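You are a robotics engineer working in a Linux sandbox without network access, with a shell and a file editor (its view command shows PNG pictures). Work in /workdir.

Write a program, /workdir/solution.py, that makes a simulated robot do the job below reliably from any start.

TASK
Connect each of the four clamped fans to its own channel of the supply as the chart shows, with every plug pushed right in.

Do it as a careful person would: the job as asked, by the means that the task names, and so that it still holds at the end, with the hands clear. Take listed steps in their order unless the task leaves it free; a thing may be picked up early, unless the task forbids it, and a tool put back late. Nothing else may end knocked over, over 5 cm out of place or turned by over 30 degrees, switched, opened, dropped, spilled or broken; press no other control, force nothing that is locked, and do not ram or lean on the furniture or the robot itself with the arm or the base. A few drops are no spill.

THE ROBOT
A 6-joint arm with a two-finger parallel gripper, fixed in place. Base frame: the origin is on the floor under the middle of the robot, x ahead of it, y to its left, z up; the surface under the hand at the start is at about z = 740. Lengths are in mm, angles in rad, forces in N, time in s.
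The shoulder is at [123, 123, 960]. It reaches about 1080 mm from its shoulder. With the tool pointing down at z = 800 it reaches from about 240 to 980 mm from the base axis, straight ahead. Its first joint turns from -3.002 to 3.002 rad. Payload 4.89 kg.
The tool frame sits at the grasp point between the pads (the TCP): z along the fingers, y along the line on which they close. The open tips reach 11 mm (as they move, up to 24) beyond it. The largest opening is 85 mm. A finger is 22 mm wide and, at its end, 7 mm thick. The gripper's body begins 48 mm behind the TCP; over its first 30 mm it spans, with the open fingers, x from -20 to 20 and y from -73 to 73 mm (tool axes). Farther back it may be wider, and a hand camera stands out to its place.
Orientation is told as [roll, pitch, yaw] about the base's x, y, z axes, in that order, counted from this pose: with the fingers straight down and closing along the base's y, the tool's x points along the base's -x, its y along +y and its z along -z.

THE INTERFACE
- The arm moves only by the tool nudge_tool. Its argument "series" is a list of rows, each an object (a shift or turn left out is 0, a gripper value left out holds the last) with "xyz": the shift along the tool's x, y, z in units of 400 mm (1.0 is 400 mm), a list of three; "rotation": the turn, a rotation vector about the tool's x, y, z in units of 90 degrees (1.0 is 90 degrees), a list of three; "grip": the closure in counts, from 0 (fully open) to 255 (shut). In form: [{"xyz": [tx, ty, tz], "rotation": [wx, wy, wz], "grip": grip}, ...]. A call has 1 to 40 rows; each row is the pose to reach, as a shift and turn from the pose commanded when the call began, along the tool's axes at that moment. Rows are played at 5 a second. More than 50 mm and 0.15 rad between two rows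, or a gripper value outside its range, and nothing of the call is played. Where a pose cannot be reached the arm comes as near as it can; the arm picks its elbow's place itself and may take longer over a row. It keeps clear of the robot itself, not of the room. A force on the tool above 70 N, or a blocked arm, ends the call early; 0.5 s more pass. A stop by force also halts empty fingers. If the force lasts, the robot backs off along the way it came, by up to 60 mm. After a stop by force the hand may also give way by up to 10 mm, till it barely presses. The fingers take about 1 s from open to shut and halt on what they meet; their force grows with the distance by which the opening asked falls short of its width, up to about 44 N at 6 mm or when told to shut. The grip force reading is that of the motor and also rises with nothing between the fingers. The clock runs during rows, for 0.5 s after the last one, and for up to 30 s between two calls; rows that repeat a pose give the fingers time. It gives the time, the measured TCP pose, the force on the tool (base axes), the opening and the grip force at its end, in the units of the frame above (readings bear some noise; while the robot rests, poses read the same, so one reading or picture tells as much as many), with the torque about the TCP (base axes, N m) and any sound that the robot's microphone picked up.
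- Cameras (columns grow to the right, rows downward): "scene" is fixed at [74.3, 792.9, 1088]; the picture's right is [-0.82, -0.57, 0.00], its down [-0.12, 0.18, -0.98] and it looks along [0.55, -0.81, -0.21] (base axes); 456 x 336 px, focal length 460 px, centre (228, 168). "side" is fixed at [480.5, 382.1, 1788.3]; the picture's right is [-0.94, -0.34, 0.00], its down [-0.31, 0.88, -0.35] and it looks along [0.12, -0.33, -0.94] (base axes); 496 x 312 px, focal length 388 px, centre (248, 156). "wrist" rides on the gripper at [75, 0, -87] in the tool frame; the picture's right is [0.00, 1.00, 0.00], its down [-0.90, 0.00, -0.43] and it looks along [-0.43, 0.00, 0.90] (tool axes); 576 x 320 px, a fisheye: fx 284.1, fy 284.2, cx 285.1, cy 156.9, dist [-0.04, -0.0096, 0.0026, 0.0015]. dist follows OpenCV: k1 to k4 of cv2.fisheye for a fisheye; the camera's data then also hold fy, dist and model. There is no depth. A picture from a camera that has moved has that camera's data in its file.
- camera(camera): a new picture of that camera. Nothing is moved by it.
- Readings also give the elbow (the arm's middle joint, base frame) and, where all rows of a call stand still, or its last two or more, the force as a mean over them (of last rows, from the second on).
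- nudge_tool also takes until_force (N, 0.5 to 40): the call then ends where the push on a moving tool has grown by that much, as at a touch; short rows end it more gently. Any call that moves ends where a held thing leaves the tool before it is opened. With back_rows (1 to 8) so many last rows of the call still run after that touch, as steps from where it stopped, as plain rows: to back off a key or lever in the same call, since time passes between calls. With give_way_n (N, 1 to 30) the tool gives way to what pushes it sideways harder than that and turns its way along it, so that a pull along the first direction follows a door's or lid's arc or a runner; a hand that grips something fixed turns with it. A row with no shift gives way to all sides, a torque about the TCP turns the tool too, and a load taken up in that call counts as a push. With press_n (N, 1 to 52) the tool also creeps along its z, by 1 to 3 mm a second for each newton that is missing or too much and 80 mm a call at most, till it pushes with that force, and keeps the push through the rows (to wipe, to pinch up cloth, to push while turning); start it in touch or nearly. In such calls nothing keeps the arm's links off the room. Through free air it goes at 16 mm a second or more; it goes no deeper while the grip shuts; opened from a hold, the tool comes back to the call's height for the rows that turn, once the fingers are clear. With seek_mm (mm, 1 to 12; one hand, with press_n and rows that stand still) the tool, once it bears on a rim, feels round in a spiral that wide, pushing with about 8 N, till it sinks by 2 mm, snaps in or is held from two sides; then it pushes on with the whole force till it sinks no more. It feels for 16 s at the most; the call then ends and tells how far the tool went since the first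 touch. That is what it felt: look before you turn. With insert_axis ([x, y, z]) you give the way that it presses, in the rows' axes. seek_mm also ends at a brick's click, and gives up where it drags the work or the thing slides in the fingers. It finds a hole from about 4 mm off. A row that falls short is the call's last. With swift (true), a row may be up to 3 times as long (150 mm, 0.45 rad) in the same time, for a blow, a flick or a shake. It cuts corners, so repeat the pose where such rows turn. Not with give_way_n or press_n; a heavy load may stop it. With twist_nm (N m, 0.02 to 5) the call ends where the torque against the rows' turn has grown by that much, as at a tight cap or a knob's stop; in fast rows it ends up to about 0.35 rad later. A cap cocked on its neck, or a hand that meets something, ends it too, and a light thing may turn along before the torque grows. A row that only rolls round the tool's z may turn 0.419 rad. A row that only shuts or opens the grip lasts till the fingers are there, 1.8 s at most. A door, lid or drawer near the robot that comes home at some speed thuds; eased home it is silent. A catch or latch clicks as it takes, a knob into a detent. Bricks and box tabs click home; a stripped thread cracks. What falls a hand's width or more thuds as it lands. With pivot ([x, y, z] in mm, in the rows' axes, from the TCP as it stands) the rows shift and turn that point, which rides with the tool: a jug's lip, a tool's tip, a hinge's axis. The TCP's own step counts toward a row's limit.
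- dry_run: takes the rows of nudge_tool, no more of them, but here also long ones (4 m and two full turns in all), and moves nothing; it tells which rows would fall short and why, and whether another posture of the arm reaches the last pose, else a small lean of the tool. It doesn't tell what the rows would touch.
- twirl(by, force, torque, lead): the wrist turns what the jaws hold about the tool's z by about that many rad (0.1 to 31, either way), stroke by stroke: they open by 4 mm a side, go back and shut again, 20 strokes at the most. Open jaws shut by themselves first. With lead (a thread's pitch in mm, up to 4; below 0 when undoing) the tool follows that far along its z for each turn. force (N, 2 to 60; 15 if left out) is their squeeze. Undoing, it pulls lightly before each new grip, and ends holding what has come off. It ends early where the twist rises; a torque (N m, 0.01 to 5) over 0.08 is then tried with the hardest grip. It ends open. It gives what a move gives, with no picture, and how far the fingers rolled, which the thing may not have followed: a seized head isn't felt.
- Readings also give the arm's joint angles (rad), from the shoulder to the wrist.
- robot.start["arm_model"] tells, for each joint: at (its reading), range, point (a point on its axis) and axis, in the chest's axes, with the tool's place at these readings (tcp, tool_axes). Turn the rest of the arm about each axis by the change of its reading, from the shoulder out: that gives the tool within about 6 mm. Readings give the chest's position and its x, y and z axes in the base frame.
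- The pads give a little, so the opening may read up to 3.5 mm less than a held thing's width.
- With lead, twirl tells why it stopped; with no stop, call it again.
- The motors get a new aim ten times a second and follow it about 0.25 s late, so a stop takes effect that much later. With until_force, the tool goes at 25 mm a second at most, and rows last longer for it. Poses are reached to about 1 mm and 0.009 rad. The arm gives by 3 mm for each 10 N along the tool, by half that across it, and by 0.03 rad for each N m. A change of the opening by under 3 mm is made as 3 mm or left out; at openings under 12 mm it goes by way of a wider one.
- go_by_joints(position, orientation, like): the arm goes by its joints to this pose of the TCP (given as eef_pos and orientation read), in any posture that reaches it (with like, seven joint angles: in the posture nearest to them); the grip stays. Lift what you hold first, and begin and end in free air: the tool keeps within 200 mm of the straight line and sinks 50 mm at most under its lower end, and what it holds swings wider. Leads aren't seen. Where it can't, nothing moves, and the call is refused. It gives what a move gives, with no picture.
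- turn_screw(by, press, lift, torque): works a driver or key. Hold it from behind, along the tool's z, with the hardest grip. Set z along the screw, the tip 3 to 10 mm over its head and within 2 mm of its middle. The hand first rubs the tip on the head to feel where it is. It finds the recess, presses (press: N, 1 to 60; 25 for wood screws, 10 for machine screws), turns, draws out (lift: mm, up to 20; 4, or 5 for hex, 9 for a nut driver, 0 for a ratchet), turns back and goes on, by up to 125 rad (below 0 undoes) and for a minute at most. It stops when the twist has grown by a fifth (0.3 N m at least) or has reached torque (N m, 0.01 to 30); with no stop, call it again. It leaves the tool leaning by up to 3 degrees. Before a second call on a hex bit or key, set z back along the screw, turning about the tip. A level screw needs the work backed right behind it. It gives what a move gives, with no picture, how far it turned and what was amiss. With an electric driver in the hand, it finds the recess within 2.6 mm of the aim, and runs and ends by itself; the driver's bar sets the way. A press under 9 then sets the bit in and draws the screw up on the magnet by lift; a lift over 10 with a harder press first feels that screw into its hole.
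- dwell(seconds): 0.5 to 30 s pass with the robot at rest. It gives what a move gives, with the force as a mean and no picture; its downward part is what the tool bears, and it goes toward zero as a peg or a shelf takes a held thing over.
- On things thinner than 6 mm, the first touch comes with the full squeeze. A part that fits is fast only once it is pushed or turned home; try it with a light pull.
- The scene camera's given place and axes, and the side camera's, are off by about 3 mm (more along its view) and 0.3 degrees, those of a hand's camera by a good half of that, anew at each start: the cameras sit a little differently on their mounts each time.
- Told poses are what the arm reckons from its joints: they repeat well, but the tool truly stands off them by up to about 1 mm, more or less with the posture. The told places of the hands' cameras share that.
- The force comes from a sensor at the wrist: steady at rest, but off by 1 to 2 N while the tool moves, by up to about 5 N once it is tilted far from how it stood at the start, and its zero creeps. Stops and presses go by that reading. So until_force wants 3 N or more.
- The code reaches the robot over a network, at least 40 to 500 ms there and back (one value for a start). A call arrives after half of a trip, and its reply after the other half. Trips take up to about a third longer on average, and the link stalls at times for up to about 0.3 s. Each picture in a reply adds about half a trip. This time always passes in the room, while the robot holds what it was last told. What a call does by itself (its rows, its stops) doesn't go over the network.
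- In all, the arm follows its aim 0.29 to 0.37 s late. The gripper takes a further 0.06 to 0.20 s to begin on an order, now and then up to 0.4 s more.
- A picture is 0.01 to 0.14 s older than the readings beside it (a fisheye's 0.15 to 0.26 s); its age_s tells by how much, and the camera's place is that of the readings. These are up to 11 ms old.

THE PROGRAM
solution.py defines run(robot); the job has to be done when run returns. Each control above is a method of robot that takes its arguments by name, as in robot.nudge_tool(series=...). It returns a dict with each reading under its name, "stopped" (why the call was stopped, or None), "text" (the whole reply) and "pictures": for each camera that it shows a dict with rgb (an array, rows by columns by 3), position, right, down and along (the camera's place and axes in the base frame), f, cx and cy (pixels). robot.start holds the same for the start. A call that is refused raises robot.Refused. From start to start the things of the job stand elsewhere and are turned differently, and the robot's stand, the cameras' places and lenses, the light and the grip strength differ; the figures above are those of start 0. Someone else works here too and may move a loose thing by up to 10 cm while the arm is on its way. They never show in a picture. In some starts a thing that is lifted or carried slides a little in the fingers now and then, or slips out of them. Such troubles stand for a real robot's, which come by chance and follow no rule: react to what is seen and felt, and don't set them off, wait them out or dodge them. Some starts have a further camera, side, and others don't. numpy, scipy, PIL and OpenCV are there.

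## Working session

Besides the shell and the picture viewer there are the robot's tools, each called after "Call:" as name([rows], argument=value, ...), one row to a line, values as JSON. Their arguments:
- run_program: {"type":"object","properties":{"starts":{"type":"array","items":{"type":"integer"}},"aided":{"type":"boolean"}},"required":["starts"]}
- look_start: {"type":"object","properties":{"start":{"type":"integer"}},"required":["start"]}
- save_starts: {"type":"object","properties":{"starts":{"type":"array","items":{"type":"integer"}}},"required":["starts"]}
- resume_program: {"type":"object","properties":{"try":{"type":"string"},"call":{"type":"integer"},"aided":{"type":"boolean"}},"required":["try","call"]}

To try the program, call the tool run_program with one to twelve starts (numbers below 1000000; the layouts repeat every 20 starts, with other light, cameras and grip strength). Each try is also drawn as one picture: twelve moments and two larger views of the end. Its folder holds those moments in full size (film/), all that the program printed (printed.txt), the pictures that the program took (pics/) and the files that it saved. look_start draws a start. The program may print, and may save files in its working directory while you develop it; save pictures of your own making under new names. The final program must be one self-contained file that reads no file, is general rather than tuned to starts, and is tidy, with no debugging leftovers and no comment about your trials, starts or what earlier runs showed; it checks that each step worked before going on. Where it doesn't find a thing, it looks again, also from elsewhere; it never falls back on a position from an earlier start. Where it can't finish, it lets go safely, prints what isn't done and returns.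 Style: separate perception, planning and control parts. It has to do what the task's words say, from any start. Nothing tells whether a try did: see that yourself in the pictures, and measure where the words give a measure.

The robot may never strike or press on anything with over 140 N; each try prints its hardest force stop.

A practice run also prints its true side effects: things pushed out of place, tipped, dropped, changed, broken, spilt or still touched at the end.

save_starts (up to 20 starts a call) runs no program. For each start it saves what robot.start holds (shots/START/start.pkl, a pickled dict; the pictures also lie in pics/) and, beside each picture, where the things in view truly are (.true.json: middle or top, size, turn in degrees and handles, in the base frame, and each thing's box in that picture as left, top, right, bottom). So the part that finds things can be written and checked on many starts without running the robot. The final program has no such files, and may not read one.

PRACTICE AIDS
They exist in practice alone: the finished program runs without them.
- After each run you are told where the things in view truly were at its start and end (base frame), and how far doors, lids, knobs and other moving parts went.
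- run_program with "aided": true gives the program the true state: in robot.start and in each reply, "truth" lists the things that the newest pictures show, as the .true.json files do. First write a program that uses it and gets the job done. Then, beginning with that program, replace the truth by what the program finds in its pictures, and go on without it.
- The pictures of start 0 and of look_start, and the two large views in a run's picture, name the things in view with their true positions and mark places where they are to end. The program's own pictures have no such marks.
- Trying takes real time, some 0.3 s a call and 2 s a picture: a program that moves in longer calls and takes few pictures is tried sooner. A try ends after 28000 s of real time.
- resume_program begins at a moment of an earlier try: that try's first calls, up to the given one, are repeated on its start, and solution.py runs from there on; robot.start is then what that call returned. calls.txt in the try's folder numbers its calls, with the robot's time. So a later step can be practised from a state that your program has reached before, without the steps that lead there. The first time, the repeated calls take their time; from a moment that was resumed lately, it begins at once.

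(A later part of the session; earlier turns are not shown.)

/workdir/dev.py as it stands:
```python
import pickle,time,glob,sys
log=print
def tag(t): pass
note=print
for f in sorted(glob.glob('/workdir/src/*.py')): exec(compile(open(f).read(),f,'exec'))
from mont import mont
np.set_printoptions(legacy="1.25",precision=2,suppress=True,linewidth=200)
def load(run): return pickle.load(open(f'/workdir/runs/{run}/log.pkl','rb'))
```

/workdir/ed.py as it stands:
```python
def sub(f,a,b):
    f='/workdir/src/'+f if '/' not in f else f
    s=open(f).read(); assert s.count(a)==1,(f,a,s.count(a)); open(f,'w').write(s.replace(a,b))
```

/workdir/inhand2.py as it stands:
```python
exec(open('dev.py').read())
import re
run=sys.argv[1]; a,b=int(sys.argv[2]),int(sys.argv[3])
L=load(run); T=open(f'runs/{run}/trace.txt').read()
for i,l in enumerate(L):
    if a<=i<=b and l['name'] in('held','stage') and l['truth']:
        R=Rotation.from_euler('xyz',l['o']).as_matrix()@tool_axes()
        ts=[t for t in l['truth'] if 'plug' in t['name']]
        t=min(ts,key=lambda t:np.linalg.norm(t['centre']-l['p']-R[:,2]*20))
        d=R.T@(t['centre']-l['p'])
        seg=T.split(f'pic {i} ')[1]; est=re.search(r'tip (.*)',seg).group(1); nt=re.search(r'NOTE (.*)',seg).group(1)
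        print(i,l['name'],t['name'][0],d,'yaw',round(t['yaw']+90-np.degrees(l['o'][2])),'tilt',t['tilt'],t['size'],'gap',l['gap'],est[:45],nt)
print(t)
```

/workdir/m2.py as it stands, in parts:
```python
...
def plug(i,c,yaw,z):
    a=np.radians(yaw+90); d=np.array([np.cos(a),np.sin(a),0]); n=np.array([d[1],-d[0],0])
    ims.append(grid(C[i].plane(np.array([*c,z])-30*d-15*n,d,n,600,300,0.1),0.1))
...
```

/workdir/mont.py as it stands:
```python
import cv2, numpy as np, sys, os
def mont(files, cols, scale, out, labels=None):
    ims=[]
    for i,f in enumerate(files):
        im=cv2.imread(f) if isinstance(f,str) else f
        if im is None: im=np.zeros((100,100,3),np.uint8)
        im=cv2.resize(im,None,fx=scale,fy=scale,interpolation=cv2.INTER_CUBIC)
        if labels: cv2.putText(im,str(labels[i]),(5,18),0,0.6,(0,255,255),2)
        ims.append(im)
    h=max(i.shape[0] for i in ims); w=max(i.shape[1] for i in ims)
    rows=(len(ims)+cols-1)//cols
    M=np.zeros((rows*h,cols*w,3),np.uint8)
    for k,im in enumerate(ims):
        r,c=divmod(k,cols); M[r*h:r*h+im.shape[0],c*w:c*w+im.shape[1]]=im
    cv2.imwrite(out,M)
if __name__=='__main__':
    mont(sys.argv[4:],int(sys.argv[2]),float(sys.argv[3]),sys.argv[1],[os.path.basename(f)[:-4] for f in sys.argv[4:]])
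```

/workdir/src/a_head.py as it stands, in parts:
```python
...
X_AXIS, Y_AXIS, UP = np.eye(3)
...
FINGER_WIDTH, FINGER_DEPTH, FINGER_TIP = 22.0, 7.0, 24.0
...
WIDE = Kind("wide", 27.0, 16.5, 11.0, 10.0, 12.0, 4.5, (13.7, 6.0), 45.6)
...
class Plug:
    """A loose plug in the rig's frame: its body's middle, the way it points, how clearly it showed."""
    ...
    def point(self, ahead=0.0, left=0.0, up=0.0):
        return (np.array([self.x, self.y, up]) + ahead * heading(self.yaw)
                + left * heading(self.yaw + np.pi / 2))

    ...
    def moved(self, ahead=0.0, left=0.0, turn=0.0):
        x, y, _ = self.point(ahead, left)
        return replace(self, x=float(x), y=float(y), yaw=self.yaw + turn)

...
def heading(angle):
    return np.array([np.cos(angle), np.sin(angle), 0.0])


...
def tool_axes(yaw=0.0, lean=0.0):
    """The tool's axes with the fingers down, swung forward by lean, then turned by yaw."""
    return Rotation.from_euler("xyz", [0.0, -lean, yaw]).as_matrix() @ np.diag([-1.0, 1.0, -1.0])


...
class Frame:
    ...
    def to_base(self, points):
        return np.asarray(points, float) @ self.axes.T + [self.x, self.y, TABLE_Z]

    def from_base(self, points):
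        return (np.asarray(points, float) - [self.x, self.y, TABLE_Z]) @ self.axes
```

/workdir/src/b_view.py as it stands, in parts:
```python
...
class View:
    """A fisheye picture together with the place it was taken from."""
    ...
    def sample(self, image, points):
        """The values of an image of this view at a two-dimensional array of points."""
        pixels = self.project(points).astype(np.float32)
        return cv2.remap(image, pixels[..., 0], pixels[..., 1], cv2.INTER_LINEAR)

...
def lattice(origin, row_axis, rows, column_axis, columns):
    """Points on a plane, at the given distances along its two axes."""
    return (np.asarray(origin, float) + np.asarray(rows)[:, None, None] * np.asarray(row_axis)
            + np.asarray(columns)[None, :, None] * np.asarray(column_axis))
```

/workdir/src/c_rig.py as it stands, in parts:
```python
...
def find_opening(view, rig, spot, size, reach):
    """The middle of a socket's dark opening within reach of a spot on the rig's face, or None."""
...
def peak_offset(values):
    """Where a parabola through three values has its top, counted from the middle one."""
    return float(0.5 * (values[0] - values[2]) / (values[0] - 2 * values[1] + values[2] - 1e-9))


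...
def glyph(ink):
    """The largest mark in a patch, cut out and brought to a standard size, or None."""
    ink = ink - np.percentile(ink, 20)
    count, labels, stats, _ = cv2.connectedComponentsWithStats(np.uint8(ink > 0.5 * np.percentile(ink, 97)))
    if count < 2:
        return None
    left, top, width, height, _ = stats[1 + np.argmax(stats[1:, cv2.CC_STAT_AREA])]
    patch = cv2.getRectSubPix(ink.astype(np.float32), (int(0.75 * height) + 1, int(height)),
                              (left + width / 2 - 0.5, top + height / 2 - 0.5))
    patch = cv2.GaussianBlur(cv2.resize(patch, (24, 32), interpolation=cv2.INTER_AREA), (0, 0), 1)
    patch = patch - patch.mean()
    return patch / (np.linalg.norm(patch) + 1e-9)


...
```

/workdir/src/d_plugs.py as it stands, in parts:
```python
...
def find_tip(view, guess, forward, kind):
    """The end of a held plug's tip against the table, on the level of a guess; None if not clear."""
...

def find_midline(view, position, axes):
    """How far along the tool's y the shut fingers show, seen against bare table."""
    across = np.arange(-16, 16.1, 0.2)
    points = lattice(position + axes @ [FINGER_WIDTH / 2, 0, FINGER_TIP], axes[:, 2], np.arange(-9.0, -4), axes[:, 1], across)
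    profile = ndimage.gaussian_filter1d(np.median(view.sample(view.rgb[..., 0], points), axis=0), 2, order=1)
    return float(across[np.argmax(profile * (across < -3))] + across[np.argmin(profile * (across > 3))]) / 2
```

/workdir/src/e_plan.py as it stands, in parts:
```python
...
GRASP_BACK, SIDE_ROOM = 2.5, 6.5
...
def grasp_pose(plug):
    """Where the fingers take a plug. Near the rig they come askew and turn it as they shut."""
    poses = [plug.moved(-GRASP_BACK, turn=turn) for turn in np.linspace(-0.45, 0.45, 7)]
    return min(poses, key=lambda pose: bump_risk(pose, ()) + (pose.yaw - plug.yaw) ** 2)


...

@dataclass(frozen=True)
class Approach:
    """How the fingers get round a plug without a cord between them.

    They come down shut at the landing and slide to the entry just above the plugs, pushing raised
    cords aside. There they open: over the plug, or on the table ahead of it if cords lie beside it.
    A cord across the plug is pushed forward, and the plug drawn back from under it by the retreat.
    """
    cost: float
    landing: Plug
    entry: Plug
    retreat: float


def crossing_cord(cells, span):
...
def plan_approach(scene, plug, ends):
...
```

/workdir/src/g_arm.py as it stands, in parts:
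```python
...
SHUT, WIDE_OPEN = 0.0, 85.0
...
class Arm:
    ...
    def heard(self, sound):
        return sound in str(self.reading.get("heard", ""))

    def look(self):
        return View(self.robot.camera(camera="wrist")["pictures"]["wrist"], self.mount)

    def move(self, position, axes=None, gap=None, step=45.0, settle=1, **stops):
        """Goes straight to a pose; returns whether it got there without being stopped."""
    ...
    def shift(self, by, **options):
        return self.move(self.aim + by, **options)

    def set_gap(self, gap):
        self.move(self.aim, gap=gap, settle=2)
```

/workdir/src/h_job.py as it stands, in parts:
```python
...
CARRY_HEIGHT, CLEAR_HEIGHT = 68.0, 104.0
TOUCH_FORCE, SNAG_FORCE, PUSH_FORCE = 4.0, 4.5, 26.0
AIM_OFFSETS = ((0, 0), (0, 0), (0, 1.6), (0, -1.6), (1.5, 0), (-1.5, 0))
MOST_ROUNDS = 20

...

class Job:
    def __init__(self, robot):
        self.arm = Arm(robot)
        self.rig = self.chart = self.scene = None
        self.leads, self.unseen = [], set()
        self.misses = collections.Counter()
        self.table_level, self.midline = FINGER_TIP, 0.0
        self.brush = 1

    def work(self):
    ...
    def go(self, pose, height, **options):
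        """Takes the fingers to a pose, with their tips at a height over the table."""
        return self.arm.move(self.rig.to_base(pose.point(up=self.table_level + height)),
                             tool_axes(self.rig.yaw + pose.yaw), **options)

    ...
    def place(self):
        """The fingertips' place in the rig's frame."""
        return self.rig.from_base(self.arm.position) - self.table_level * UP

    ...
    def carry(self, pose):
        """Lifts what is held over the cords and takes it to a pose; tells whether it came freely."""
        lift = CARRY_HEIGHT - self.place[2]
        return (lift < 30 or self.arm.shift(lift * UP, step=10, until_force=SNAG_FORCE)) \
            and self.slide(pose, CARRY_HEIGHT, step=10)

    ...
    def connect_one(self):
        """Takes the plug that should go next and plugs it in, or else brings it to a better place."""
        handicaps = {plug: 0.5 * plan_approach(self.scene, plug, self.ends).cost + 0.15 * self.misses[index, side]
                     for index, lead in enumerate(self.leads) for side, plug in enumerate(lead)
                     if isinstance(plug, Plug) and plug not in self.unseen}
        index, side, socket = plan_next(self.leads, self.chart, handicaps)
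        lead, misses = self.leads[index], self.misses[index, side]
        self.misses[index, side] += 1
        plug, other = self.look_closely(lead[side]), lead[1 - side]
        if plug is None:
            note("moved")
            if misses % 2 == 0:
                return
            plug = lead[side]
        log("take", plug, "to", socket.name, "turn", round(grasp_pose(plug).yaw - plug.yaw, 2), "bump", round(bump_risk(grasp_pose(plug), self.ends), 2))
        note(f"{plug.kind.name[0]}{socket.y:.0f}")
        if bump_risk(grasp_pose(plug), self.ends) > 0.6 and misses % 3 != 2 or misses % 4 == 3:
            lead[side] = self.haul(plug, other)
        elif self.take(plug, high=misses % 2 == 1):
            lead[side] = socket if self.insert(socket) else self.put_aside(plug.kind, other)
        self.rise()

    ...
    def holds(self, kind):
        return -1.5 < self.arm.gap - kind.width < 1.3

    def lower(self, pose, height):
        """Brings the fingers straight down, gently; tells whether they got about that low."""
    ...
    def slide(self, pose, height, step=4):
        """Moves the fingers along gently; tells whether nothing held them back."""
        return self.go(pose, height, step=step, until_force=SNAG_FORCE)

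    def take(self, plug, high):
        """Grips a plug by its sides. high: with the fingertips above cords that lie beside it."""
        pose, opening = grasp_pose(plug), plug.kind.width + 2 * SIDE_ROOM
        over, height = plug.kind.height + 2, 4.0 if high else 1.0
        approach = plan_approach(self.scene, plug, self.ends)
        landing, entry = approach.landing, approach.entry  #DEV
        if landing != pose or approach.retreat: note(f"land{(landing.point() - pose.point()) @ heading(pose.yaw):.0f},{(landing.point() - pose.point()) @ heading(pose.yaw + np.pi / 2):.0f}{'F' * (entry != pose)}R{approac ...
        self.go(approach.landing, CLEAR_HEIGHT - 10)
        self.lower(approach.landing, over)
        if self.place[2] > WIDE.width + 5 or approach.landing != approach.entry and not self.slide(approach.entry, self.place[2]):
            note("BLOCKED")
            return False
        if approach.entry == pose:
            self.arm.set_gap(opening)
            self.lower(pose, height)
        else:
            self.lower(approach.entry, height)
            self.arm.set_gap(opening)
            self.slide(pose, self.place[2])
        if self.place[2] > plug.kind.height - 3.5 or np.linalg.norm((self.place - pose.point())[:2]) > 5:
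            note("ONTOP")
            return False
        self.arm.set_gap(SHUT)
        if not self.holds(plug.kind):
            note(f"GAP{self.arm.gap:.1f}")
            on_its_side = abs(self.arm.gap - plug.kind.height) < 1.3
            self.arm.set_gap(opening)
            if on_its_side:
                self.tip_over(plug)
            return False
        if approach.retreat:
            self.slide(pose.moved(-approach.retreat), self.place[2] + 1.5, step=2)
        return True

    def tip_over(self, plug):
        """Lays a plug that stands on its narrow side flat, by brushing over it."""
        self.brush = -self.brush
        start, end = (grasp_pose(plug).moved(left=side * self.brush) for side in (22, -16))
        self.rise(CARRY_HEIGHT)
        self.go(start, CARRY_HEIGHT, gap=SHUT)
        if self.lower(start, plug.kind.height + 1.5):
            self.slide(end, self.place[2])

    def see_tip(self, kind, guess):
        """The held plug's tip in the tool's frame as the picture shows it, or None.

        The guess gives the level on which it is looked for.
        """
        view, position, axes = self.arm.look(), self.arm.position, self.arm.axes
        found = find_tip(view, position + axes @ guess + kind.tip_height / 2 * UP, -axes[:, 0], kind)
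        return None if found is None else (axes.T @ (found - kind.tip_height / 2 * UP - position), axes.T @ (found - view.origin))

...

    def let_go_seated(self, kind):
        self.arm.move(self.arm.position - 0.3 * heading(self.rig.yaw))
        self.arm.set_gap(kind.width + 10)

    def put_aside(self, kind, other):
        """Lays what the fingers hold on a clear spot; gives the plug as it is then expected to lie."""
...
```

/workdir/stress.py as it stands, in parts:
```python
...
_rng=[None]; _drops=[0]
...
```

View /workdir/v/a.png

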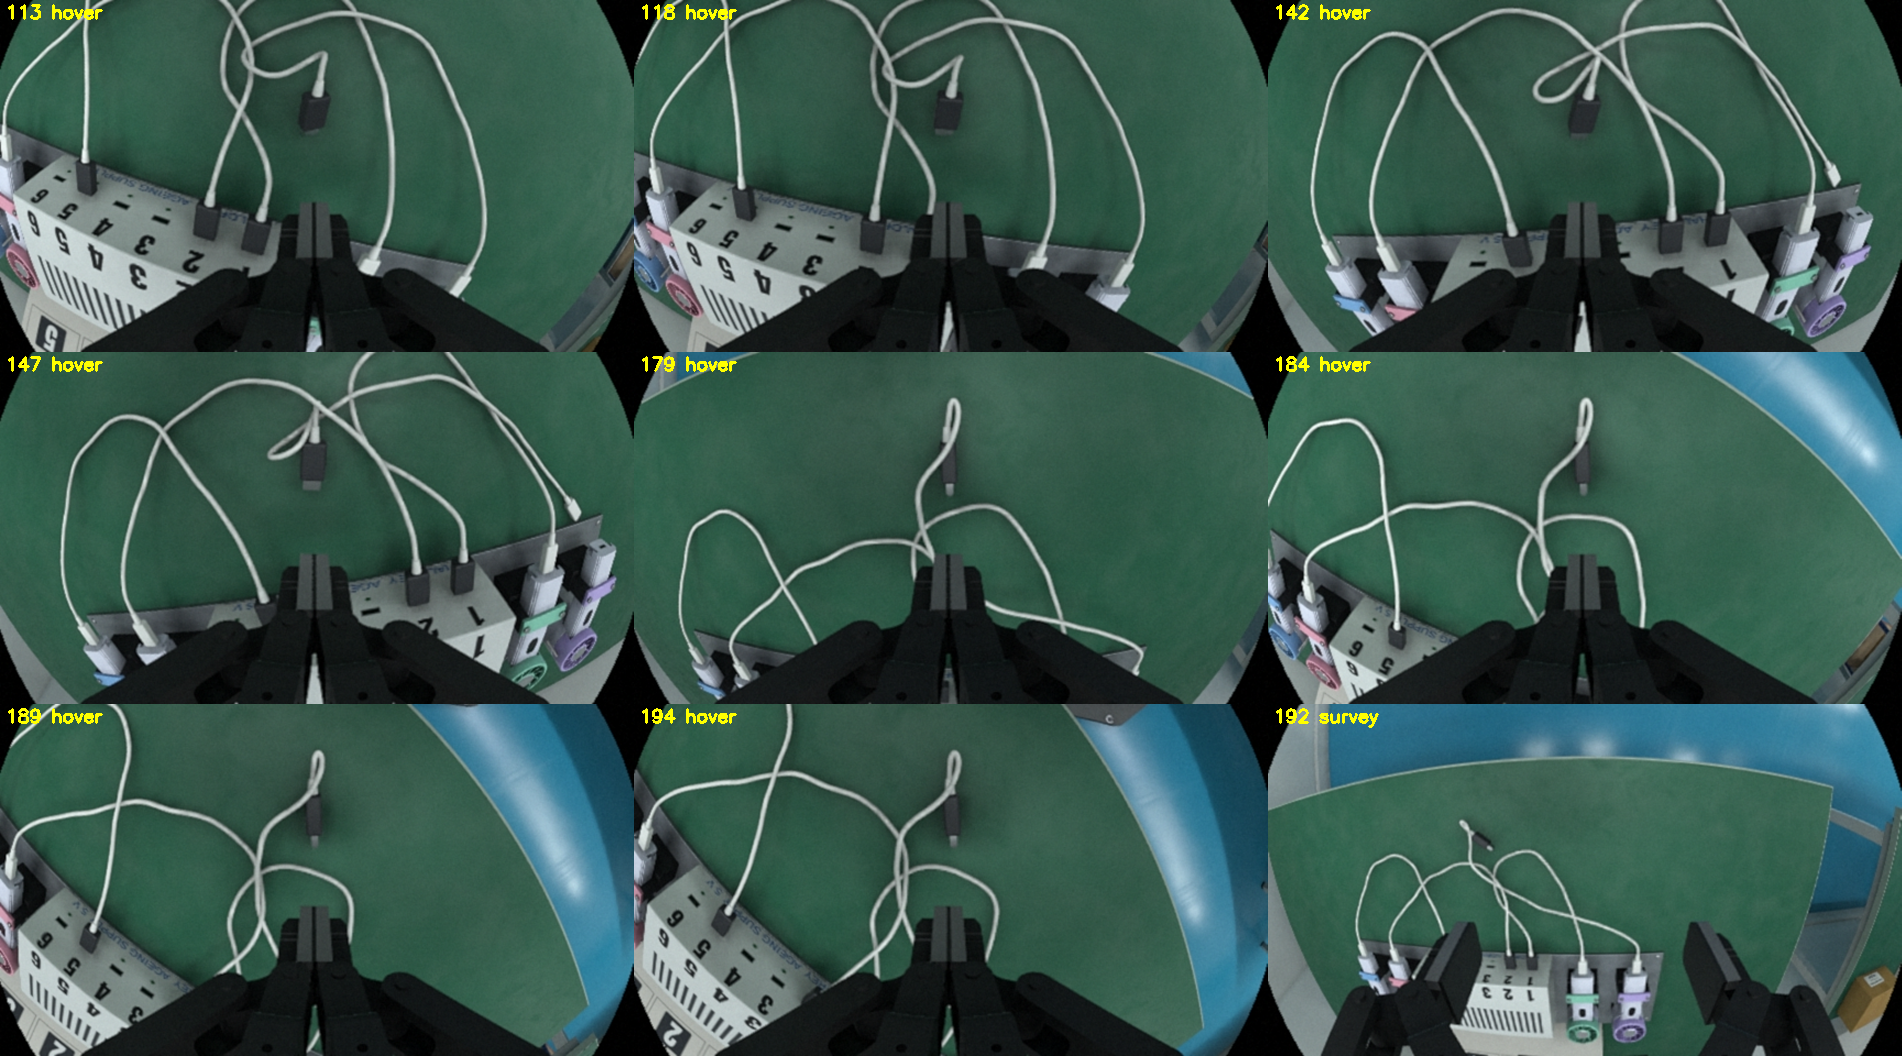

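```bash
cd /workdir && cp -r src src_bak1 && cat > e8.py <<'EOF'
from ed import sub
sub('c_rig.py','count, labels, stats, _','count, _, stats, _')
sub('d_plugs.py','''def find_midline(''','''def find_pitch(view, tip, forward):
    """How far a held wide plug points upward, from how foreshortened its dark body looks."""
    step, level_length = 0.25, 27.5
    middle = tip - (WIDE.length / 2 + WIDE.tip_length) * forward + WIDE.height / 2 * UP
    along = np.arange(-26, 20, step)
    strip = view.sample(view.grey, lattice(middle, forward, along, np.cross(UP, forward), np.linspace(-1, 1, 5)))
    slope = ndimage.gaussian_filter1d(np.log(np.median(strip, axis=1) + 10), 2, order=1)
    back, front = np.argmin(slope * (abs(along + 12) < 11)), np.argmax(slope * (abs(along - 12) < 6))
    if min(-slope[back], slope[front]) < 0.02:
        return 0.0
    length = step * (front + peak_offset(slope[front - 1:front + 2]) - back - peak_offset(slope[back - 1:back + 2]))
    sight = middle - view.origin
    return float((length / level_length - 1) * -(sight @ UP) / (sight @ forward))


def find_midline(''')
sub('h_job.py','''AIM_OFFSETS = ((0, 0), (0, 0), (0, 1.6), (0, -1.6), (1.5, 0), (-1.5, 0))
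''','''# What is tried in turn when a tip meets the rim (to the left, up) and when it jams in the socket.
AIM_OFFSETS = ((0, 0), (0, 0), (0, 1.6), (0, -1.6), (1.5, 0), (-1.5, 0))
LEAN_OFFSETS = (0.0, 0.08, -0.08)
''')
sub('h_job.py','''class Job:
''','''@dataclass(frozen=True)
class Hold:
    """How a plug sits in the fingers: its tip and the line it may be off along, in the tool's frame."""
    tip: np.ndarray
    sight: np.ndarray
    pitch: float

    def shifted(self, by, direction):
        """The hold with the tip moved along the line of sight, by so much in a direction."""
        return replace(self, tip=self.tip + self.sight * by / (self.sight @ direction))


class Job:
''')
s=open('src/h_job.py').read()
a=s.index('    def see_tip('); b=s.index('    def let_go_seated')
s=s[:a]+'''    def see_hold(self, kind, guess):
        """How the held plug sits, with its tip on the level of a guess; the guess if it isn't clear."""
        view, position, axes = self.arm.look(), self.arm.position, self.arm.axes
        forward, top = -axes[:, 0], kind.tip_height / 2 * UP
        found = find_tip(view, position + axes @ guess + top, forward, kind)
        tip = guess if found is None else axes.T @ (found - top - position)
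        sight = X_AXIS if found is None else axes.T @ (found - view.origin) * [1, 0, 1]
        return Hold(tip, sight, find_pitch(view, position + axes @ tip, forward) if kind is WIDE else 0.0)

    def bring_tip(self, hold, target, **options):
        """Moves the tool so that the held plug's tip comes to a point of the rig's frame."""
        return self.arm.move(self.rig.to_base(target) - self.arm.axes @ hold.tip, **options)

    def tip_depth(self, hold):
        return self.rig.from_base(self.arm.position + self.arm.axes @ hold.tip)[0]

    def insert(self, socket, grip_height):
        """Carries the plug just gripped to a socket and pushes it home; tells whether it went in."""
        kind = socket.kind
        tag("held")
        hold = self.see_hold(kind, np.array([-GRASP_BACK - kind.length / 2 - kind.tip_length, self.midline,
                                             self.table_level + grip_height - kind.height / 2]))
        log("tip", hold.tip, round(np.degrees(hold.pitch), 1), "height", grip_height)
        misses = jams = 0
        while misses < len(AIM_OFFSETS) and jams < len(LEAN_OFFSETS):
            if not self.carry(Plug(kind, -108.0, socket.y, 0.0)) or not self.holds(kind):
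                note("LOST")
                return False
            tag("stage")
            seen = self.see_hold(kind, hold.tip)
            hold = seen.shifted(hold.tip[0] - seen.tip[0], X_AXIS)
            log("tip", hold.tip, round(np.degrees(hold.pitch), 1))
            if not (-14 < hold.tip[2] - FINGER_TIP < 5 and -0.3 < hold.pitch < 0.2):
                note("ASKEW")
                return False
            in_doubt = misses + jams > 0 or abs(hold.pitch) > 0.04
            if in_doubt:
                note(f"p{np.degrees(hold.pitch):.0f}")
                self.arm.move(self.arm.aim, tool_axes(self.rig.yaw, max(LEAN_OFFSETS[jams] - hold.pitch, -0.09)))
                hold = self.feel_hold(socket, hold)
            depth = self.push_in(socket, hold, np.array([0.0, *AIM_OFFSETS[misses]]))
            if not self.holds(kind):
                note("LOST")
                return False
            if self.arm.heard("snap") or depth > kind.tip_length - 2:
                note(f"ok{depth:.1f}" + ("" if self.arm.heard("snap") else "NOSNAP"))
                self.let_go_seated(kind)
                return True
            note(f"MISS{depth:.1f}")
            if in_doubt and depth > 2:
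                jams += 1
            else:
                misses += 1
            self.arm.shift(-18 * heading(self.rig.yaw), step=5)
        return False

    def feel_hold(self, socket, hold):
        """Touches the rim beside a socket, to learn how far ahead of the tool the tip really is."""
        rim = socket.spot + 4 * Y_AXIS
        self.bring_tip(hold, rim - 12 * X_AXIS, step=15, settle=2)
        if not self.bring_tip(hold, rim + 9 * X_AXIS, step=1, until_force=TOUCH_FORCE):
            note(f"f{self.tip_depth(hold):.1f}")
            hold = hold.shifted(-self.tip_depth(hold), self.arm.axes.T @ heading(self.rig.yaw))
        self.arm.shift(-10 * heading(self.rig.yaw), step=5)
        log("felt", hold.tip)
        return hold

    def push_in(self, socket, hold, offset):
        """Lines the tip up with a socket and pushes; gives how deep it went."""
        tag("pre")
        target = socket.spot + offset + 0.3 * UP
        self.bring_tip(hold, target - 15 * X_AXIS, step=15, settle=2)
        if self.holds(socket.kind):
            opening = find_opening(self.arm.look(), self.rig, socket.spot, socket.kind.opening, (3, 4))
            if opening is not None:
                target[1] = self.rig.from_base(opening)[1] + offset[1]
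            self.bring_tip(hold, target - 5 * X_AXIS, step=4, until_force=TOUCH_FORCE)
            log("aim", None if opening is None else self.rig.from_base(opening) - socket.spot, "err", self.rig.from_base(self.arm.position + self.arm.axes @ hold.tip) - target)
            self.bring_tip(hold, target + (socket.kind.tip_length + 10) * X_AXIS, step=1, until_force=PUSH_FORCE)
        return self.tip_depth(hold)

'''+s[b:]
open('src/h_job.py','w').write(s)
sub('h_job.py','''        elif self.take(plug, high=misses % 2 == 1):
            lead[side] = socket if self.insert(socket) else self.put_aside(plug.kind, other)
''','''        elif (grip_height := self.take(plug, high=misses % 2 == 1)) is not None:
            lead[side] = socket if self.insert(socket, grip_height) else self.put_aside(plug.kind, other)
''')
s=open('src/h_job.py').read()
a=s.index('    def take('); b=s.index('    def tip_over')
s=s[:a]+'''    def take(self, plug, high):
        """Grips a plug by its sides; gives the fingertips' height as they shut, or None if it fails.

        high: the fingers open higher over the plug, and grip above cords that lie beside it.
        """
        kind, pose = plug.kind, grasp_pose(plug)
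        opening = kind.width + 2 * SIDE_ROOM
        over, height = (kind.height + 9, 4.0) if high else (kind.height + 2, 1.0)
        approach = plan_approach(self.scene, plug, self.ends)
        landing, entry = approach.landing, approach.entry  #DEV
        if landing != pose or approach.retreat: note(f"land{(landing.point() - pose.point()) @ heading(pose.yaw):.0f},{(landing.point() - pose.point()) @ heading(pose.yaw + np.pi / 2):.0f}{'F' * (entry != pose)}R{approach.retreat:.0f}:{approach.cost:.2f}")  #DEV
        self.go(approach.landing, CLEAR_HEIGHT - 10)
        self.lower(approach.landing, over)
        if self.place[2] > over + 1.5:
            self.arm.shift(3 * UP)
        if self.place[2] > 30 or approach.landing != approach.entry and not self.slide(approach.entry, self.place[2]):
            note("BLOCKED")
            return None
        if approach.entry == pose:
            self.arm.set_gap(opening)
            self.lower(pose, height)
        else:
            self.lower(approach.entry, height)
            self.arm.set_gap(opening)
            self.slide(pose, self.place[2])
        if self.place[2] > kind.height - 3.5 or np.linalg.norm((self.place - pose.point())[:2]) > 5:
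            note("ONTOP")
            return None
        self.arm.set_gap(SHUT)
        if not self.holds(kind):
            note(f"GAP{self.arm.gap:.1f}")
            on_its_side = abs(self.arm.gap - kind.height) < 1.3
            self.arm.set_gap(opening)
            if on_its_side:
                self.tip_over(plug)
            return None
        grip_height = self.place[2]
        if approach.retreat:
            self.slide(pose.moved(-approach.retreat), grip_height + 1.5, step=2)
        return grip_height

'''+s[b:]
open('src/h_job.py','w').write(s)
EOF
python e8.py && cat > t17.py <<'EOF'
exec(open('dev.py').read())
rows=pickle.load(open('held.pkl','rb'))
out=[]
for r in rows:
    if r['kind']!='w': continue
    v=View(r['pic'],r['mount']); R,p=r['R'],r['p']; fwd=-R[:,0]
    out.append((r['tilt']-90,np.degrees(find_pitch(v,p+R@r['est'],fwd))))
a=np.array(out)
for t in np.unique(a[:,0]):
    s=a[a[:,0]==t,1]; print(t,len(s),s.mean().round(2),s.std().round(2),s.min().round(1),s.max().round(1))
EOF
python t17.py
```

```text
-29.0 3 0.0 0.0 0.0 0.0
-27.0 4 0.0 0.0 0.0 0.0
-7.0 6 -5.32 1.35 -6.8 -3.0
-6.0 7 -3.69 1.01 -5.9 -2.8
-5.0 6 -4.29 1.08 -5.0 -1.9
-3.0 2 -1.35 0.02 -1.4 -1.3
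-2.0 12 -1.55 0.5 -2.5 -0.8
-1.0 15 -0.54 1.13 -2.2 2.6
0.0 224 0.12 0.68 -1.6 2.5
1.0 10 0.67 0.59 -0.1 1.7
2.0 7 0.83 0.53 0.1 1.4
3.0 4 1.75 0.62 0.9 2.5
4.0 1 1.68 0.0 1.7 1.7
```

```bash
cd /workdir && cat > e9.py <<'EOF'
from ed import sub
s=open('src/d_plugs.py').read()
a=s.index('def find_pitch('); b=s.index('def find_midline(')
s=s[:a]+'''def find_pitch(view, tip, forward):
    """How far a held wide plug points upward, from how foreshortened its dark body looks."""
    step, level_length, tip_to_middle = 0.25, 27.5, WIDE.length / 2 + WIDE.tip_length
    middle = tip - tip_to_middle * forward + WIDE.height / 2 * UP
    along = np.arange(-26, 30, step)
    strip = view.sample(view.grey, lattice(middle, forward, along, np.cross(UP, forward), np.linspace(-1, 1, 5)))
    slope = ndimage.gaussian_filter1d(np.log(np.median(strip, axis=1) + 10), 2, order=1)
    back = np.argmin(slope * (along < 12))
    length = along[np.argmax(slope * (abs(along - along[back] - 22) < 12))] - along[back]
    sight = middle - view.origin
    return float((1 - length / level_length) * (sight @ UP) / (sight @ forward - tip_to_middle))


'''+s[b:]
open('src/d_plugs.py','w').write(s)
sub('h_job.py','''    sight: np.ndarray
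    pitch: float
''','''    sight: np.ndarray
''')
sub('h_job.py','''        forward, top = -axes[:, 0], kind.tip_height / 2 * UP
        found = find_tip(view, position + axes @ guess + top, forward, kind)
        tip = guess if found is None else axes.T @ (found - top - position)
        sight = X_AXIS if found is None else axes.T @ (found - view.origin) * [1, 0, 1]
        return Hold(tip, sight, find_pitch(view, position + axes @ tip, forward) if kind is WIDE else 0.0)
''','''        top = kind.tip_height / 2 * UP
        found = find_tip(view, position + axes @ guess + top, -axes[:, 0], kind)
        if found is None:
            return Hold(guess, X_AXIS)
        return Hold(axes.T @ (found - top - position), axes.T @ (found - view.origin) * [1, 0, 1])
''')
sub('h_job.py','log("tip", hold.tip, round(np.degrees(hold.pitch), 1), "height"','log("tip", hold.tip, "height"')
sub('h_job.py','''            log("tip", hold.tip, round(np.degrees(hold.pitch), 1))
            if not (-14 < hold.tip[2] - FINGER_TIP < 5 and -0.3 < hold.pitch < 0.2):
                note("ASKEW")
                return False
            in_doubt = misses + jams > 0 or abs(hold.pitch) > 0.04
            if in_doubt:
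                note(f"p{np.degrees(hold.pitch):.0f}")
                self.arm.move(self.arm.aim, tool_axes(self.rig.yaw, max(LEAN_OFFSETS[jams] - hold.pitch, -0.09)))
                hold = self.feel_hold(socket, hold)
''','''            log("tip", hold.tip)
            pitch = 0.0
            if misses:
                hold, pitch = self.feel_hold(socket, hold)
            if not (-14 < hold.tip[2] - FINGER_TIP < 7 and -0.3 < pitch < 0.2):
                note("ASKEW")
                return False
            if misses:
                self.arm.move(self.arm.aim, tool_axes(self.rig.yaw, max(LEAN_OFFSETS[jams] - pitch, -0.09)))
''')
sub('h_job.py','if in_doubt and depth > 2:','if misses and depth > 2:')
sub('h_job.py','''        """Touches the rim beside a socket, to learn how far ahead of the tool the tip really is."""''','''        """Touches the rim beside a socket to learn where the tip really is; gives the plug's pitch, too."""''')
sub('h_job.py','''        self.arm.shift(-10 * heading(self.rig.yaw), step=5)
        log("felt", hold.tip)
        return hold
''','''        self.arm.shift(-15 * heading(self.rig.yaw), step=5)
        tag("felt")
        tip, forward = self.arm.position + self.arm.axes @ hold.tip, -self.arm.axes[:, 0]
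        pitch = find_pitch(self.arm.look(), tip, forward) if socket.kind is WIDE else 0.0
        log("tip", hold.tip, "pitch", np.degrees(pitch))
        note(f"p{np.degrees(pitch):.0f}")
        return hold, pitch
''')
EOF
python e9.py && sed -i 's/np.degrees(find_pitch(v,p+R@r\[.est.\],fwd))/np.degrees(find_pitch(v,p+R@(r["est"] if r["tilt"]<70 else np.array([r["d"][0]-22.5,r["mid"],r["d"][2]-22.5*np.radians(r["tilt"]-90)])),fwd))/' t17.py && python t17.py
cat >> stress.py <<'EOF'
if TILT:
    _take=Job.take
    def take(self,plug,high):
        """grip with the hand leaned, so that the plug sits pitched; and lie about the height"""
        h=_take(self,plug,high)
        if h is None or _rng[0].random()>0.7: return h
        a=self.arm; lean=_rng[0].choice([-0.14,-0.09,0.0,0.09,0.14]); dz=_rng[0].choice([0,3.5,3.5,-2])
        yaw=np.arctan2(-a.aim_axes[1,0],-a.aim_axes[0,0]); up=a.aim_axes; p0=a.aim.copy()
        if lean:
            a.set_gap(plug.kind.width+6); ax=tool_axes(yaw,lean)
            a.move(p0+up@[0,0,20]-ax@[0,0,20]+1.5*UP,ax); a.set_gap(SHUT)
            a.move(p0+7*UP,up); 
        note(f'TILT{-np.degrees(lean):.0f},{dz}')
        return h+dz+1.5*bool(lean)
    Job.take=take
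EOF
cat > build.sh <<'EOF'
cd /workdir
if [ -z "$1" ]; then cat src/*.py dev_tail.py > solution.py; else (cat src/*.py dev_tail.py; echo "NOISE,DROP,TILT=$1,$2,${3:-0}"; cat stress.py) > solution.py; fi
python -m py_compile solution.py
EOF
sh build.sh 0 0 1
```

```text
-29.0 3 -56.02 3.39 -59.1 -51.3
-27.0 4 -48.51 0.73 -49.3 -47.5
-7.0 6 -7.08 0.61 -8.1 -6.0
-6.0 7 -6.32 0.86 -7.0 -4.5
-5.0 6 -5.84 0.61 -6.7 -5.0
-3.0 2 -3.48 0.5 -4.0 -3.0
-2.0 12 -2.02 0.81 -4.0 -1.0
-1.0 15 -1.22 1.45 -4.1 1.0
0.0 224 -0.11 0.97 -3.1 3.0
1.0 10 0.4 1.0 -0.9 3.0
2.0 7 1.6 1.21 -0.0 3.2
3.0 4 2.7 0.84 1.9 4.0
4.0 1 1.02 0.0 1.0 1.0
```

Call:
run_program(starts=[140], aided=true)

```text
start 140: the program ran to its end; ended at 829 s after 437 calls; force stops 0; side effects: none; picture: runs/024_start140/film.png
truly, at the start (base frame, mm): charging lead middle [562.0, 312.0, 742.0]; wide plug middle [686.0, 295.0, 745.0], turned -78.0 degrees; small plug middle [669.0, 377.0, 744.0], turned -78.0 degrees; charging lead middle [571.0, 137.0, 742.0]; wide plug middle [683.0, 82.0, 745.0], turned -96.0 degrees; small plug middle [692.0, 166.0, 744.0], turned -96.0 degrees; charging lead middle [551.0, -41.0, 742.0]; wide plug middle [650.0, 36.0, 745.0], turned -72.0 degrees; small plug middle [676.0, -44.0, 744.0], turned -72.0 degrees; charging lead middle [471.0, -151.0, 742.0]; wide plug middle [584.0, -97.0, 745.0], turned -84.0 degrees; small plug middle [592.0, -180.0, 744.0], turned -84.0 degrees
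truly, at the end (base frame, mm): charging lead middle [623.0, 187.0, 769.0]; wide plug middle [725.0, 68.0, 786.0], turned -90.0 degrees; small plug middle [725.0, 305.0, 794.0], turned -90.0 degrees; charging lead middle [612.0, 188.0, 764.0]; wide plug middle [725.0, 140.0, 786.0], turned -90.0 degrees; small plug middle [725.0, 220.0, 794.0], turned -90.0 degrees; charging lead middle [623.0, -8.0, 764.0]; wide plug middle [725.0, 104.0, 786.0], turned -90.0 degrees; small plug middle [725.0, -120.0, 794.0], turned -90.0 degrees; charging lead middle [619.0, -104.0, 765.0]; wide plug middle [725.0, -4.0, 786.0], turned -90.0 degrees; small plug middle [725.0, -205.0, 795.0], turned -90.0 degrees; channel chart middle [1021.0, 50.0, 873.0], turned -90.0 degrees
All four fans are connected as the chart shows.
real 725 cpu 86
s170 ok6.6 w90 ok8.5 w54 TILT-8,3.5 MISS2.9 f-1.7 p-5 ok9.7 s-170 ok7.2 w-54 TILT-8,-2.0 MISS-5.0 f-5.4 p-7 ok9.9 s-255 TILT5,3.5 ok5.2NOSNAP s-255 HAUL w18 TILT-5,3.5 MISS5.8 f-0.0 p-4 ok9.2 s255 TILT-8,3.5 ok6.9 s-255 TILT-5,-2.0 MISS-3.0 f-3.0 p0 ok7.2
```

Call:
run_program(starts=[142], aided=true)

```text
start 142: the program ran to its end; ended at 713 s after 355 calls; force stops 0; side effects: none; picture: runs/025_start142/film.png
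truly, at the start (base frame, mm): charging lead middle [522.0, 176.0, 742.0]; wide plug middle [644.0, 178.0, 745.0], turned -73.0 degrees; small plug middle [619.0, 258.0, 744.0], turned -73.0 degrees; charging lead middle [440.0, 150.0, 743.0]; wide plug middle [565.0, 127.0, 745.0], turned -82.0 degrees; small plug middle [547.0, 209.0, 745.0], turned -81.0 degrees; charging lead middle [490.0, 6.0, 742.0]; wide plug middle [597.0, 70.0, 745.0], turned -79.0 degrees; small plug middle [613.0, -13.0, 744.0], turned -79.0 degrees; charging lead middle [507.0, -177.0, 742.0]; wide plug middle [621.0, -127.0, 745.0], turned -87.0 degrees; small plug middle [626.0, -211.0, 744.0], turned -87.0 degrees
truly, at the end (base frame, mm): charging lead middle [562.0, 237.0, 764.0]; wide plug middle [675.0, 190.0, 786.0], turned -90.0 degrees; small plug middle [675.0, 270.0, 794.0], turned -90.0 degrees; charging lead middle [573.0, 237.0, 769.0]; wide plug middle [675.0, 118.0, 786.0], turned -90.0 degrees; small plug middle [675.0, 355.0, 794.0], turned -90.0 degrees; charging lead middle [572.0, 41.0, 765.0]; wide plug middle [675.0, 154.0, 785.0], turned -90.0 degrees; small plug middle [675.0, -70.0, 794.0], turned -90.0 degrees; charging lead middle [569.0, -55.0, 765.0]; wide plug middle [675.0, 46.0, 785.0], turned -90.0 degrees; small plug middle [675.0, -155.0, 794.0], turned -90.0 degrees; channel chart middle [971.0, 100.0, 873.0], turned -90.0 degrees
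All four fans are connected as the chart shows.
real 583 cpu 41
s-170 ok7.3 s170 TILT-8,3.5 ok7.4 s255 TILT-8,-2.0 MISS-4.2 f-4.4 p0 ok6.0 w90 ok9.1 w18 ok9.6 w54 TILT5,-2.0 ok8.0 w-54 TILT8,3.5 MISS6.6 f6.8 p5 ok8.4 s-255 ok7.8
```

Call:
run_program(starts=[145], aided=true)

```text
start 145: the program ran to its end; ended at 864 s after 473 calls; force stops 0; side effects: none; picture: runs/026_start145/film.png
truly, at the start (base frame, mm): charging lead middle [655.0, 208.0, 742.0]; wide plug middle [780.0, 210.0, 745.0], turned -69.0 degrees; small plug middle [750.0, 289.0, 744.0], turned -69.0 degrees; charging lead middle [623.0, 102.0, 742.0]; wide plug middle [744.0, 71.0, 745.0], turned -85.0 degrees; small plug middle [736.0, 154.0, 744.0], turned -85.0 degrees; charging lead middle [637.0, -65.0, 742.0]; wide plug middle [756.0, -27.0, 745.0], turned -92.0 degrees; small plug middle [753.0, -111.0, 744.0], turned -92.0 degrees; charging lead middle [567.0, -67.0, 743.0]; wide plug middle [691.0, -83.0, 745.0], turned -117.0 degrees; small plug middle [652.0, -158.0, 744.0], turned -117.0 degrees
truly, at the end (base frame, mm): charging lead middle [724.0, 136.0, 767.0]; wide plug middle [825.0, 18.0, 786.0], turned -90.0 degrees; small plug middle [825.0, 255.0, 794.0], turned -90.0 degrees; charging lead middle [713.0, 139.0, 762.0]; wide plug middle [825.0, 90.0, 786.0], turned -90.0 degrees; small plug middle [825.0, 170.0, 794.0], turned -90.0 degrees; charging lead middle [723.0, -59.0, 763.0]; wide plug middle [825.0, 54.0, 785.0], turned -90.0 degrees; small plug middle [825.0, -170.0, 794.0], turned -90.0 degrees; charging lead middle [719.0, -157.0, 765.0]; wide plug middle [825.0, -54.0, 786.0], turned -90.0 degrees; small plug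 middle [825.0, -255.0, 794.0], turned -90.0 degrees; channel chart middle [1121.0, 0.0, 873.0], turned -90.0 degrees
All four fans are connected as the chart shows.
real 796 cpu 64
w90 TILT-0,3.5 MISS3.6 f3.6 p1 ok9.0 w54 TILT5,0.0 ok9.6 w18 ok8.8 s255 TILT5,3.5 ok5.2NOSNAP s255 HAUL s170 ok7.1 s-255 ok7.1 w-54 land40,-0FR0:0.15 TILT8,0.0 MISS4.5 f5.1 p8 MISS2.1 f-0.1 p8 MISS2.3 f0.2 p8 MISS2.8 s-170 TILT-5,-2.0 MISS-3.4 f-3.8 p0 ok7.1 w-54 ok8.7 s255 ok6.8
```

Call:
run_program(starts=[152], aided=true)

```text
start 152: the program ran to its end; ended at 770 s after 374 calls; force stops 0; side effects: none; picture: runs/027_start152/film.png
truly, at the start (base frame, mm): charging lead middle [526.0, 17.0, 744.0]; wide plug middle [648.0, 32.0, 746.0], turned -61.0 degrees; small plug middle [612.0, 109.0, 744.0], turned -63.0 degrees; charging lead middle [617.0, 15.0, 745.0]; wide plug middle [742.0, 13.0, 745.0], turned -73.0 degrees; small plug middle [714.0, 93.0, 744.0], turned -71.0 degrees; charging lead middle [609.0, -62.0, 745.0]; wide plug middle [731.0, -88.0, 745.0], turned -120.0 degrees; small plug middle [686.0, -158.0, 744.0], turned -123.0 degrees; charging lead middle [506.0, -232.0, 742.0]; wide plug middle [592.0, -141.0, 745.0], turned -63.0 degrees; small plug middle [630.0, -216.0, 744.0], turned -63.0 degrees
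truly, at the end (base frame, mm): charging lead middle [678.0, 36.0, 766.0]; wide plug middle [775.0, 40.0, 786.0], turned -90.0 degrees; small plug middle [775.0, 120.0, 794.0], turned -90.0 degrees; charging lead middle [676.0, 82.0, 763.0]; wide plug middle [775.0, -32.0, 785.0], turned -90.0 degrees; small plug middle [775.0, 205.0, 794.0], turned -90.0 degrees; charging lead middle [673.0, -105.0, 764.0]; wide plug middle [775.0, 4.0, 786.0], turned -90.0 degrees; small plug middle [775.0, -220.0, 794.0], turned -90.0 degrees; charging lead middle [669.0, -206.0, 766.0]; wide plug middle [775.0, -104.0, 786.0], turned -90.0 degrees; small plug middle [775.0, -305.0, 794.0], turned -90.0 degrees; channel chart middle [1071.0, -50.0, 873.0], turned -90.0 degrees
All four fans are connected as the chart shows.
real 600 cpu 56
w18 TILT5,-2.0 ok7.0 w90 ok7.4 s-255 TILT-5,3.5 ok6.9 s-170 TILT8,-2.0 ok7.6 s255 TILT-0,3.5 MISS2.6 f2.8 p0 ok6.5 w54 land0,-8R0:0.04 TILT-5,3.5 MISS6.4 f-0.6 p-4 ok9.1 s170 land-0,16R0:0.16 TILT5,-2.0 ok5.3 w-54 land0,0R2:0.20 TILT-0,3.5 MISS2.2 f2.3 p1 ok8.9
```

```bash
cd /workdir && grep -l NOSNAP runs/*/trace.txt; awk '/TILT8,0.0/{f=1} f{print} /MISS2.8/{if(f) exit}' runs/026_start145/trace.txt | cut -c1-150 | head -50; sed -i "s/in('held','stage')/in('held','stage','felt')/" inhand2.py; python inhand2.py 026_start145 0 200 | grep " w " | cut -c1-150
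```

```text
runs/024_start140/trace.txt
runs/026_start145/trace.txt
    NOTE TILT8,0.0
[245] pic 70 held
    tip [-31.25   0.7   21.4 ] height 3.0
[246] t=464.2 [693.0, -91.8, 832.1] [0.0, 0.0, 0.348] F[0.0, -0.4, 0.4] gap 17.2  
[247] t=467.3 [731.8, -53.3, 831.5] [0.004, 0.002, 0.002] F[-0.3, 0.3, -0.1] gap 17.2  
[248] pic 71 stage
    tip [-31.25   0.7   21.14]
[249] t=469.7 [793.9, -54.6, 807.6] [-0.002, -0.002, 0.002] F[0.0, -0.1, 0.6] gap 17.2  
[250] pic 72 pre
[251] t=471.4 [803.6, -54.5, 806.8] [-0.002, -0.002, 0.002] F[-0.5, 0.2, 0.4] gap 17.2  
    aim [ 0.   -0.04  0.08] err [-5.06 -0.1  -0.18]
[252] t=476.1 [813.4, -54.2, 806.3] [0.003, 0.01, 0.002] F[-0.7, 0.2, 0.0] gap 16.8  stopped in row 20: the force on the tool changed by as much as wa
    NOTE MISS4.5
[253] t=477.9 [795.6, -54.7, 806.9] [-0.002, 0.003, 0.002] F[-0.2, 0.1, 0.0] gap 16.8  
[254] t=481.5 [732.2, -53.2, 831.9] [-0.002, 0.003, 0.002] F[0.1, 0.1, 0.0] gap 16.8  
[255] pic 73 stage
    tip [-31.25   0.7   21.4 ]
[256] t=483.9 [796.7, -50.8, 806.9] [-0.002, 0.003, 0.002] F[-0.5, -0.1, 0.4] gap 16.8  
[257] t=488.6 [813.9, -50.0, 806.9] [-0.002, 0.003, 0.002] F[-0.7, 0.2, 0.5] gap 16.8  stopped in row 21: the force on the tool changed by as much as 
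    NOTE f5.1
[258] t=490.2 [798.7, -50.4, 807.6] [-0.002, 0.003, 0.002] F[-0.1, 0.2, 0.4] gap 16.8  
[259] pic 74 felt
    tip [-26.1    0.7   16.12] pitch 7.913719786528518
    NOTE p8
[260] t=491.5 [798.5, -49.6, 807.5] [-0.002, 0.087, 0.002] F[-0.4, 0.4, 0.7] gap 16.8  
[261] t=492.9 [800.6, -54.6, 804.4] [-0.002, 0.087, 0.002] F[-0.6, -0.4, 0.5] gap 16.8  
[262] pic 75 pre
[263] t=494.7 [809.8, -54.0, 803.6] [-0.002, 0.087, 0.002] F[-0.1, 0.2, 0.0] gap 16.8  
    aim [ 0.   -0.28  0.28] err [-5.55  0.64 -0.63]
[264] t=498.8 [817.7, -54.5, 803.7] [0.003, 0.099, 0.003] F[-2.8, 0.1, 0.1] gap 16.8  stopped in row 17: the force on the tool changed by as much as w
    NOTE MISS2.1
[265] t=500.5 [800.2, -54.4, 804.6] [-0.001, 0.091, 0.003] F[0.0, -0.3, -0.1] gap 16.8  
[266] t=504.4 [732.3, -53.6, 831.2] [0.002, 0.0, -0.004] F[-0.1, 0.4, 0.2] gap 16.8  
[267] pic 76 stage
    tip [-26.1    0.7   15.87]
[268] t=507.0 [802.3, -50.4, 802.2] [0.002, 0.0, -0.004] F[-0.3, 0.1, 0.1] gap 16.8  
[269] t=510.6 [813.7, -50.1, 801.4] [0.002, 0.0, -0.004] F[-0.3, -0.5, 0.2] gap 16.8  stopped in row 15: the force on the tool changed by as much as w
    NOTE f-0.1
[270] t=512.2 [799.0, -49.9, 801.5] [0.002, 0.0, -0.004] F[-0.5, 0.1, 0.0] gap 16.8  
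[271] pic 77 felt
    tip [-26.25   0.7   16.02] pitch 7.886945681722302
    NOTE p8
[272] t=513.6 [798.7, -50.3, 801.6] [0.002, 0.056, -0.003] F[-0.1, 0.1, 0.2] gap 16.8  
[273] t=514.9 [799.9, -54.8, 803.4] [0.002, 0.054, -0.003] F[-0.3, 0.2, -0.2] gap 16.8  
[274] pic 78 pre
[275] t=516.6 [809.4, -55.0, 803.4] [0.002, 0.054, -0.003] F[-0.4, -0.3, 0.4] gap 16.8  
    aim [-0.   -0.1   0.39] err [-5.2  -0.6   0.09]
[276] t=520.8 [817.2, -54.3, 802.9] [0.0, 0.072, -0.001] F[-4.7, 0.6, 0.8] gap 16.8  stopped in row 18: the force on the tool changed by as much as wa
    NOTE MISS2.3
[277] t=522.6 [800.3, -54.1, 802.6] [0.003, 0.059, 0.0] F[0.0, -0.3, -0.1] gap 16.8  
13 held w [-1.37  0.44 19.4 ] yaw 0 tilt 91 [17.0, 11.0, 47.0] gap 17.2 [-28.5   0.7  23.4] height 5.0 MISS3.6
14 stage w [-1.24 -0.56 19.8 ] yaw 0 tilt 91 [17.0, 11.0, 47.0] gap 16.8 [-28.5   0.7  23.4] MISS3.6
16 stage w [-1.7  -0.16 19.6 ] yaw 0 tilt 91 [17.0, 11.0, 47.0] gap 16.8 [-28.5    0.7   23.13] f3.6
17 felt w [-1.4   0.44 19.7 ] yaw 0 tilt 91 [17.0, 11.0, 47.0] gap 16.8 [-24.87   0.7   19.23] pitch 1.04823539711767 p1
24 held w [-2.15  0.17 21.  ] yaw 0 tilt 96 [17.0, 11.0, 47.0] gap 17.2 [-26.25   0.7   20.5 ] height 2.1000000000000 ok9.6
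25 stage w [-2.66  0.26 21.2 ] yaw 0 tilt 96 [17.0, 11.0, 47.0] gap 16.8 [-26.25   0.7   19.97] ok9.6
32 held w [-1.96  0.23 19.29] yaw 0 tilt 90 [17.0, 11.0, 47.0] gap 16.8 [-25.    0.7  19.8] height 1.3999999999999773 ok8.8
33 stage w [-2.2  -0.08 19.4 ] yaw 0 tilt 90 [17.0, 11.0, 47.0] gap 16.8 [-25.    0.7  19.8] ok8.8
70 held w [-4.56  0.26 20.2 ] yaw 0 tilt 97 [17.0, 11.0, 47.0] gap 17.2 [-31.25   0.7   21.4 ] height 3.0 MISS4.5
71 stage w [-4.24  0.21 19.49] yaw 0 tilt 97 [17.0, 11.0, 47.0] gap 17.2 [-31.25   0.7   21.14] MISS4.5
73 stage w [-3.86  0.23 19.89] yaw 0 tilt 100 [17.0, 11.0, 47.0] gap 16.8 [-31.25   0.7   21.4 ] f5.1
74 felt w [-3.36 -0.57 20.59] yaw 0 tilt 103 [17.0, 11.0, 47.0] gap 16.8 [-26.1    0.7   16.12] pitch 7.91371978652851 p8
76 stage w [-2.7   0.57 20.2 ] yaw 0 tilt 103 [17.0, 11.0, 47.0] gap 16.8 [-26.1    0.7   15.87] f-0.1
77 felt w [-3.   -0.13 20.5 ] yaw 0 tilt 103 [17.0, 11.0, 47.0] gap 16.8 [-26.25   0.7   16.02] pitch 7.88694568172230 p8
79 stage w [-3.1  -0.04 20.92] yaw 0 tilt 104 [17.0, 11.0, 47.0] gap 16.8 [-26.25   0.7   16.02] f0.2
80 felt w [-3.06  0.06 20.21] yaw 0 tilt 104 [17.0, 11.0, 47.0] gap 16.8 [-26.02   0.7   15.79] pitch 7.92900865766955 p8
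97 held w [-2.29  0.4  22.19] yaw 0 tilt 90 [17.0, 11.0, 47.0] gap 16.8 [-25.75   0.7   22.7 ] height 4.3000000000000 ok8.7
98 stage w [-2.81  0.2  22.49] yaw 0 tilt 89 [17.0, 11.0, 47.0] gap 16.8 [-25.75   0.7   22.7 ] ok8.7
```

```bash
cd /workdir && python - <<'EOF'
from ed import sub
sub('h_job.py','if self.arm.heard("snap") or depth > kind.tip_length - 2:','if self.arm.heard("snap") or misses and depth > kind.tip_length - 2:')
sub('h_job.py','-0.3 < pitch < 0.2','-0.3 < pitch < 0.13')
EOF
sh build.sh 0 0.25 0
```

```text
(no output)
```

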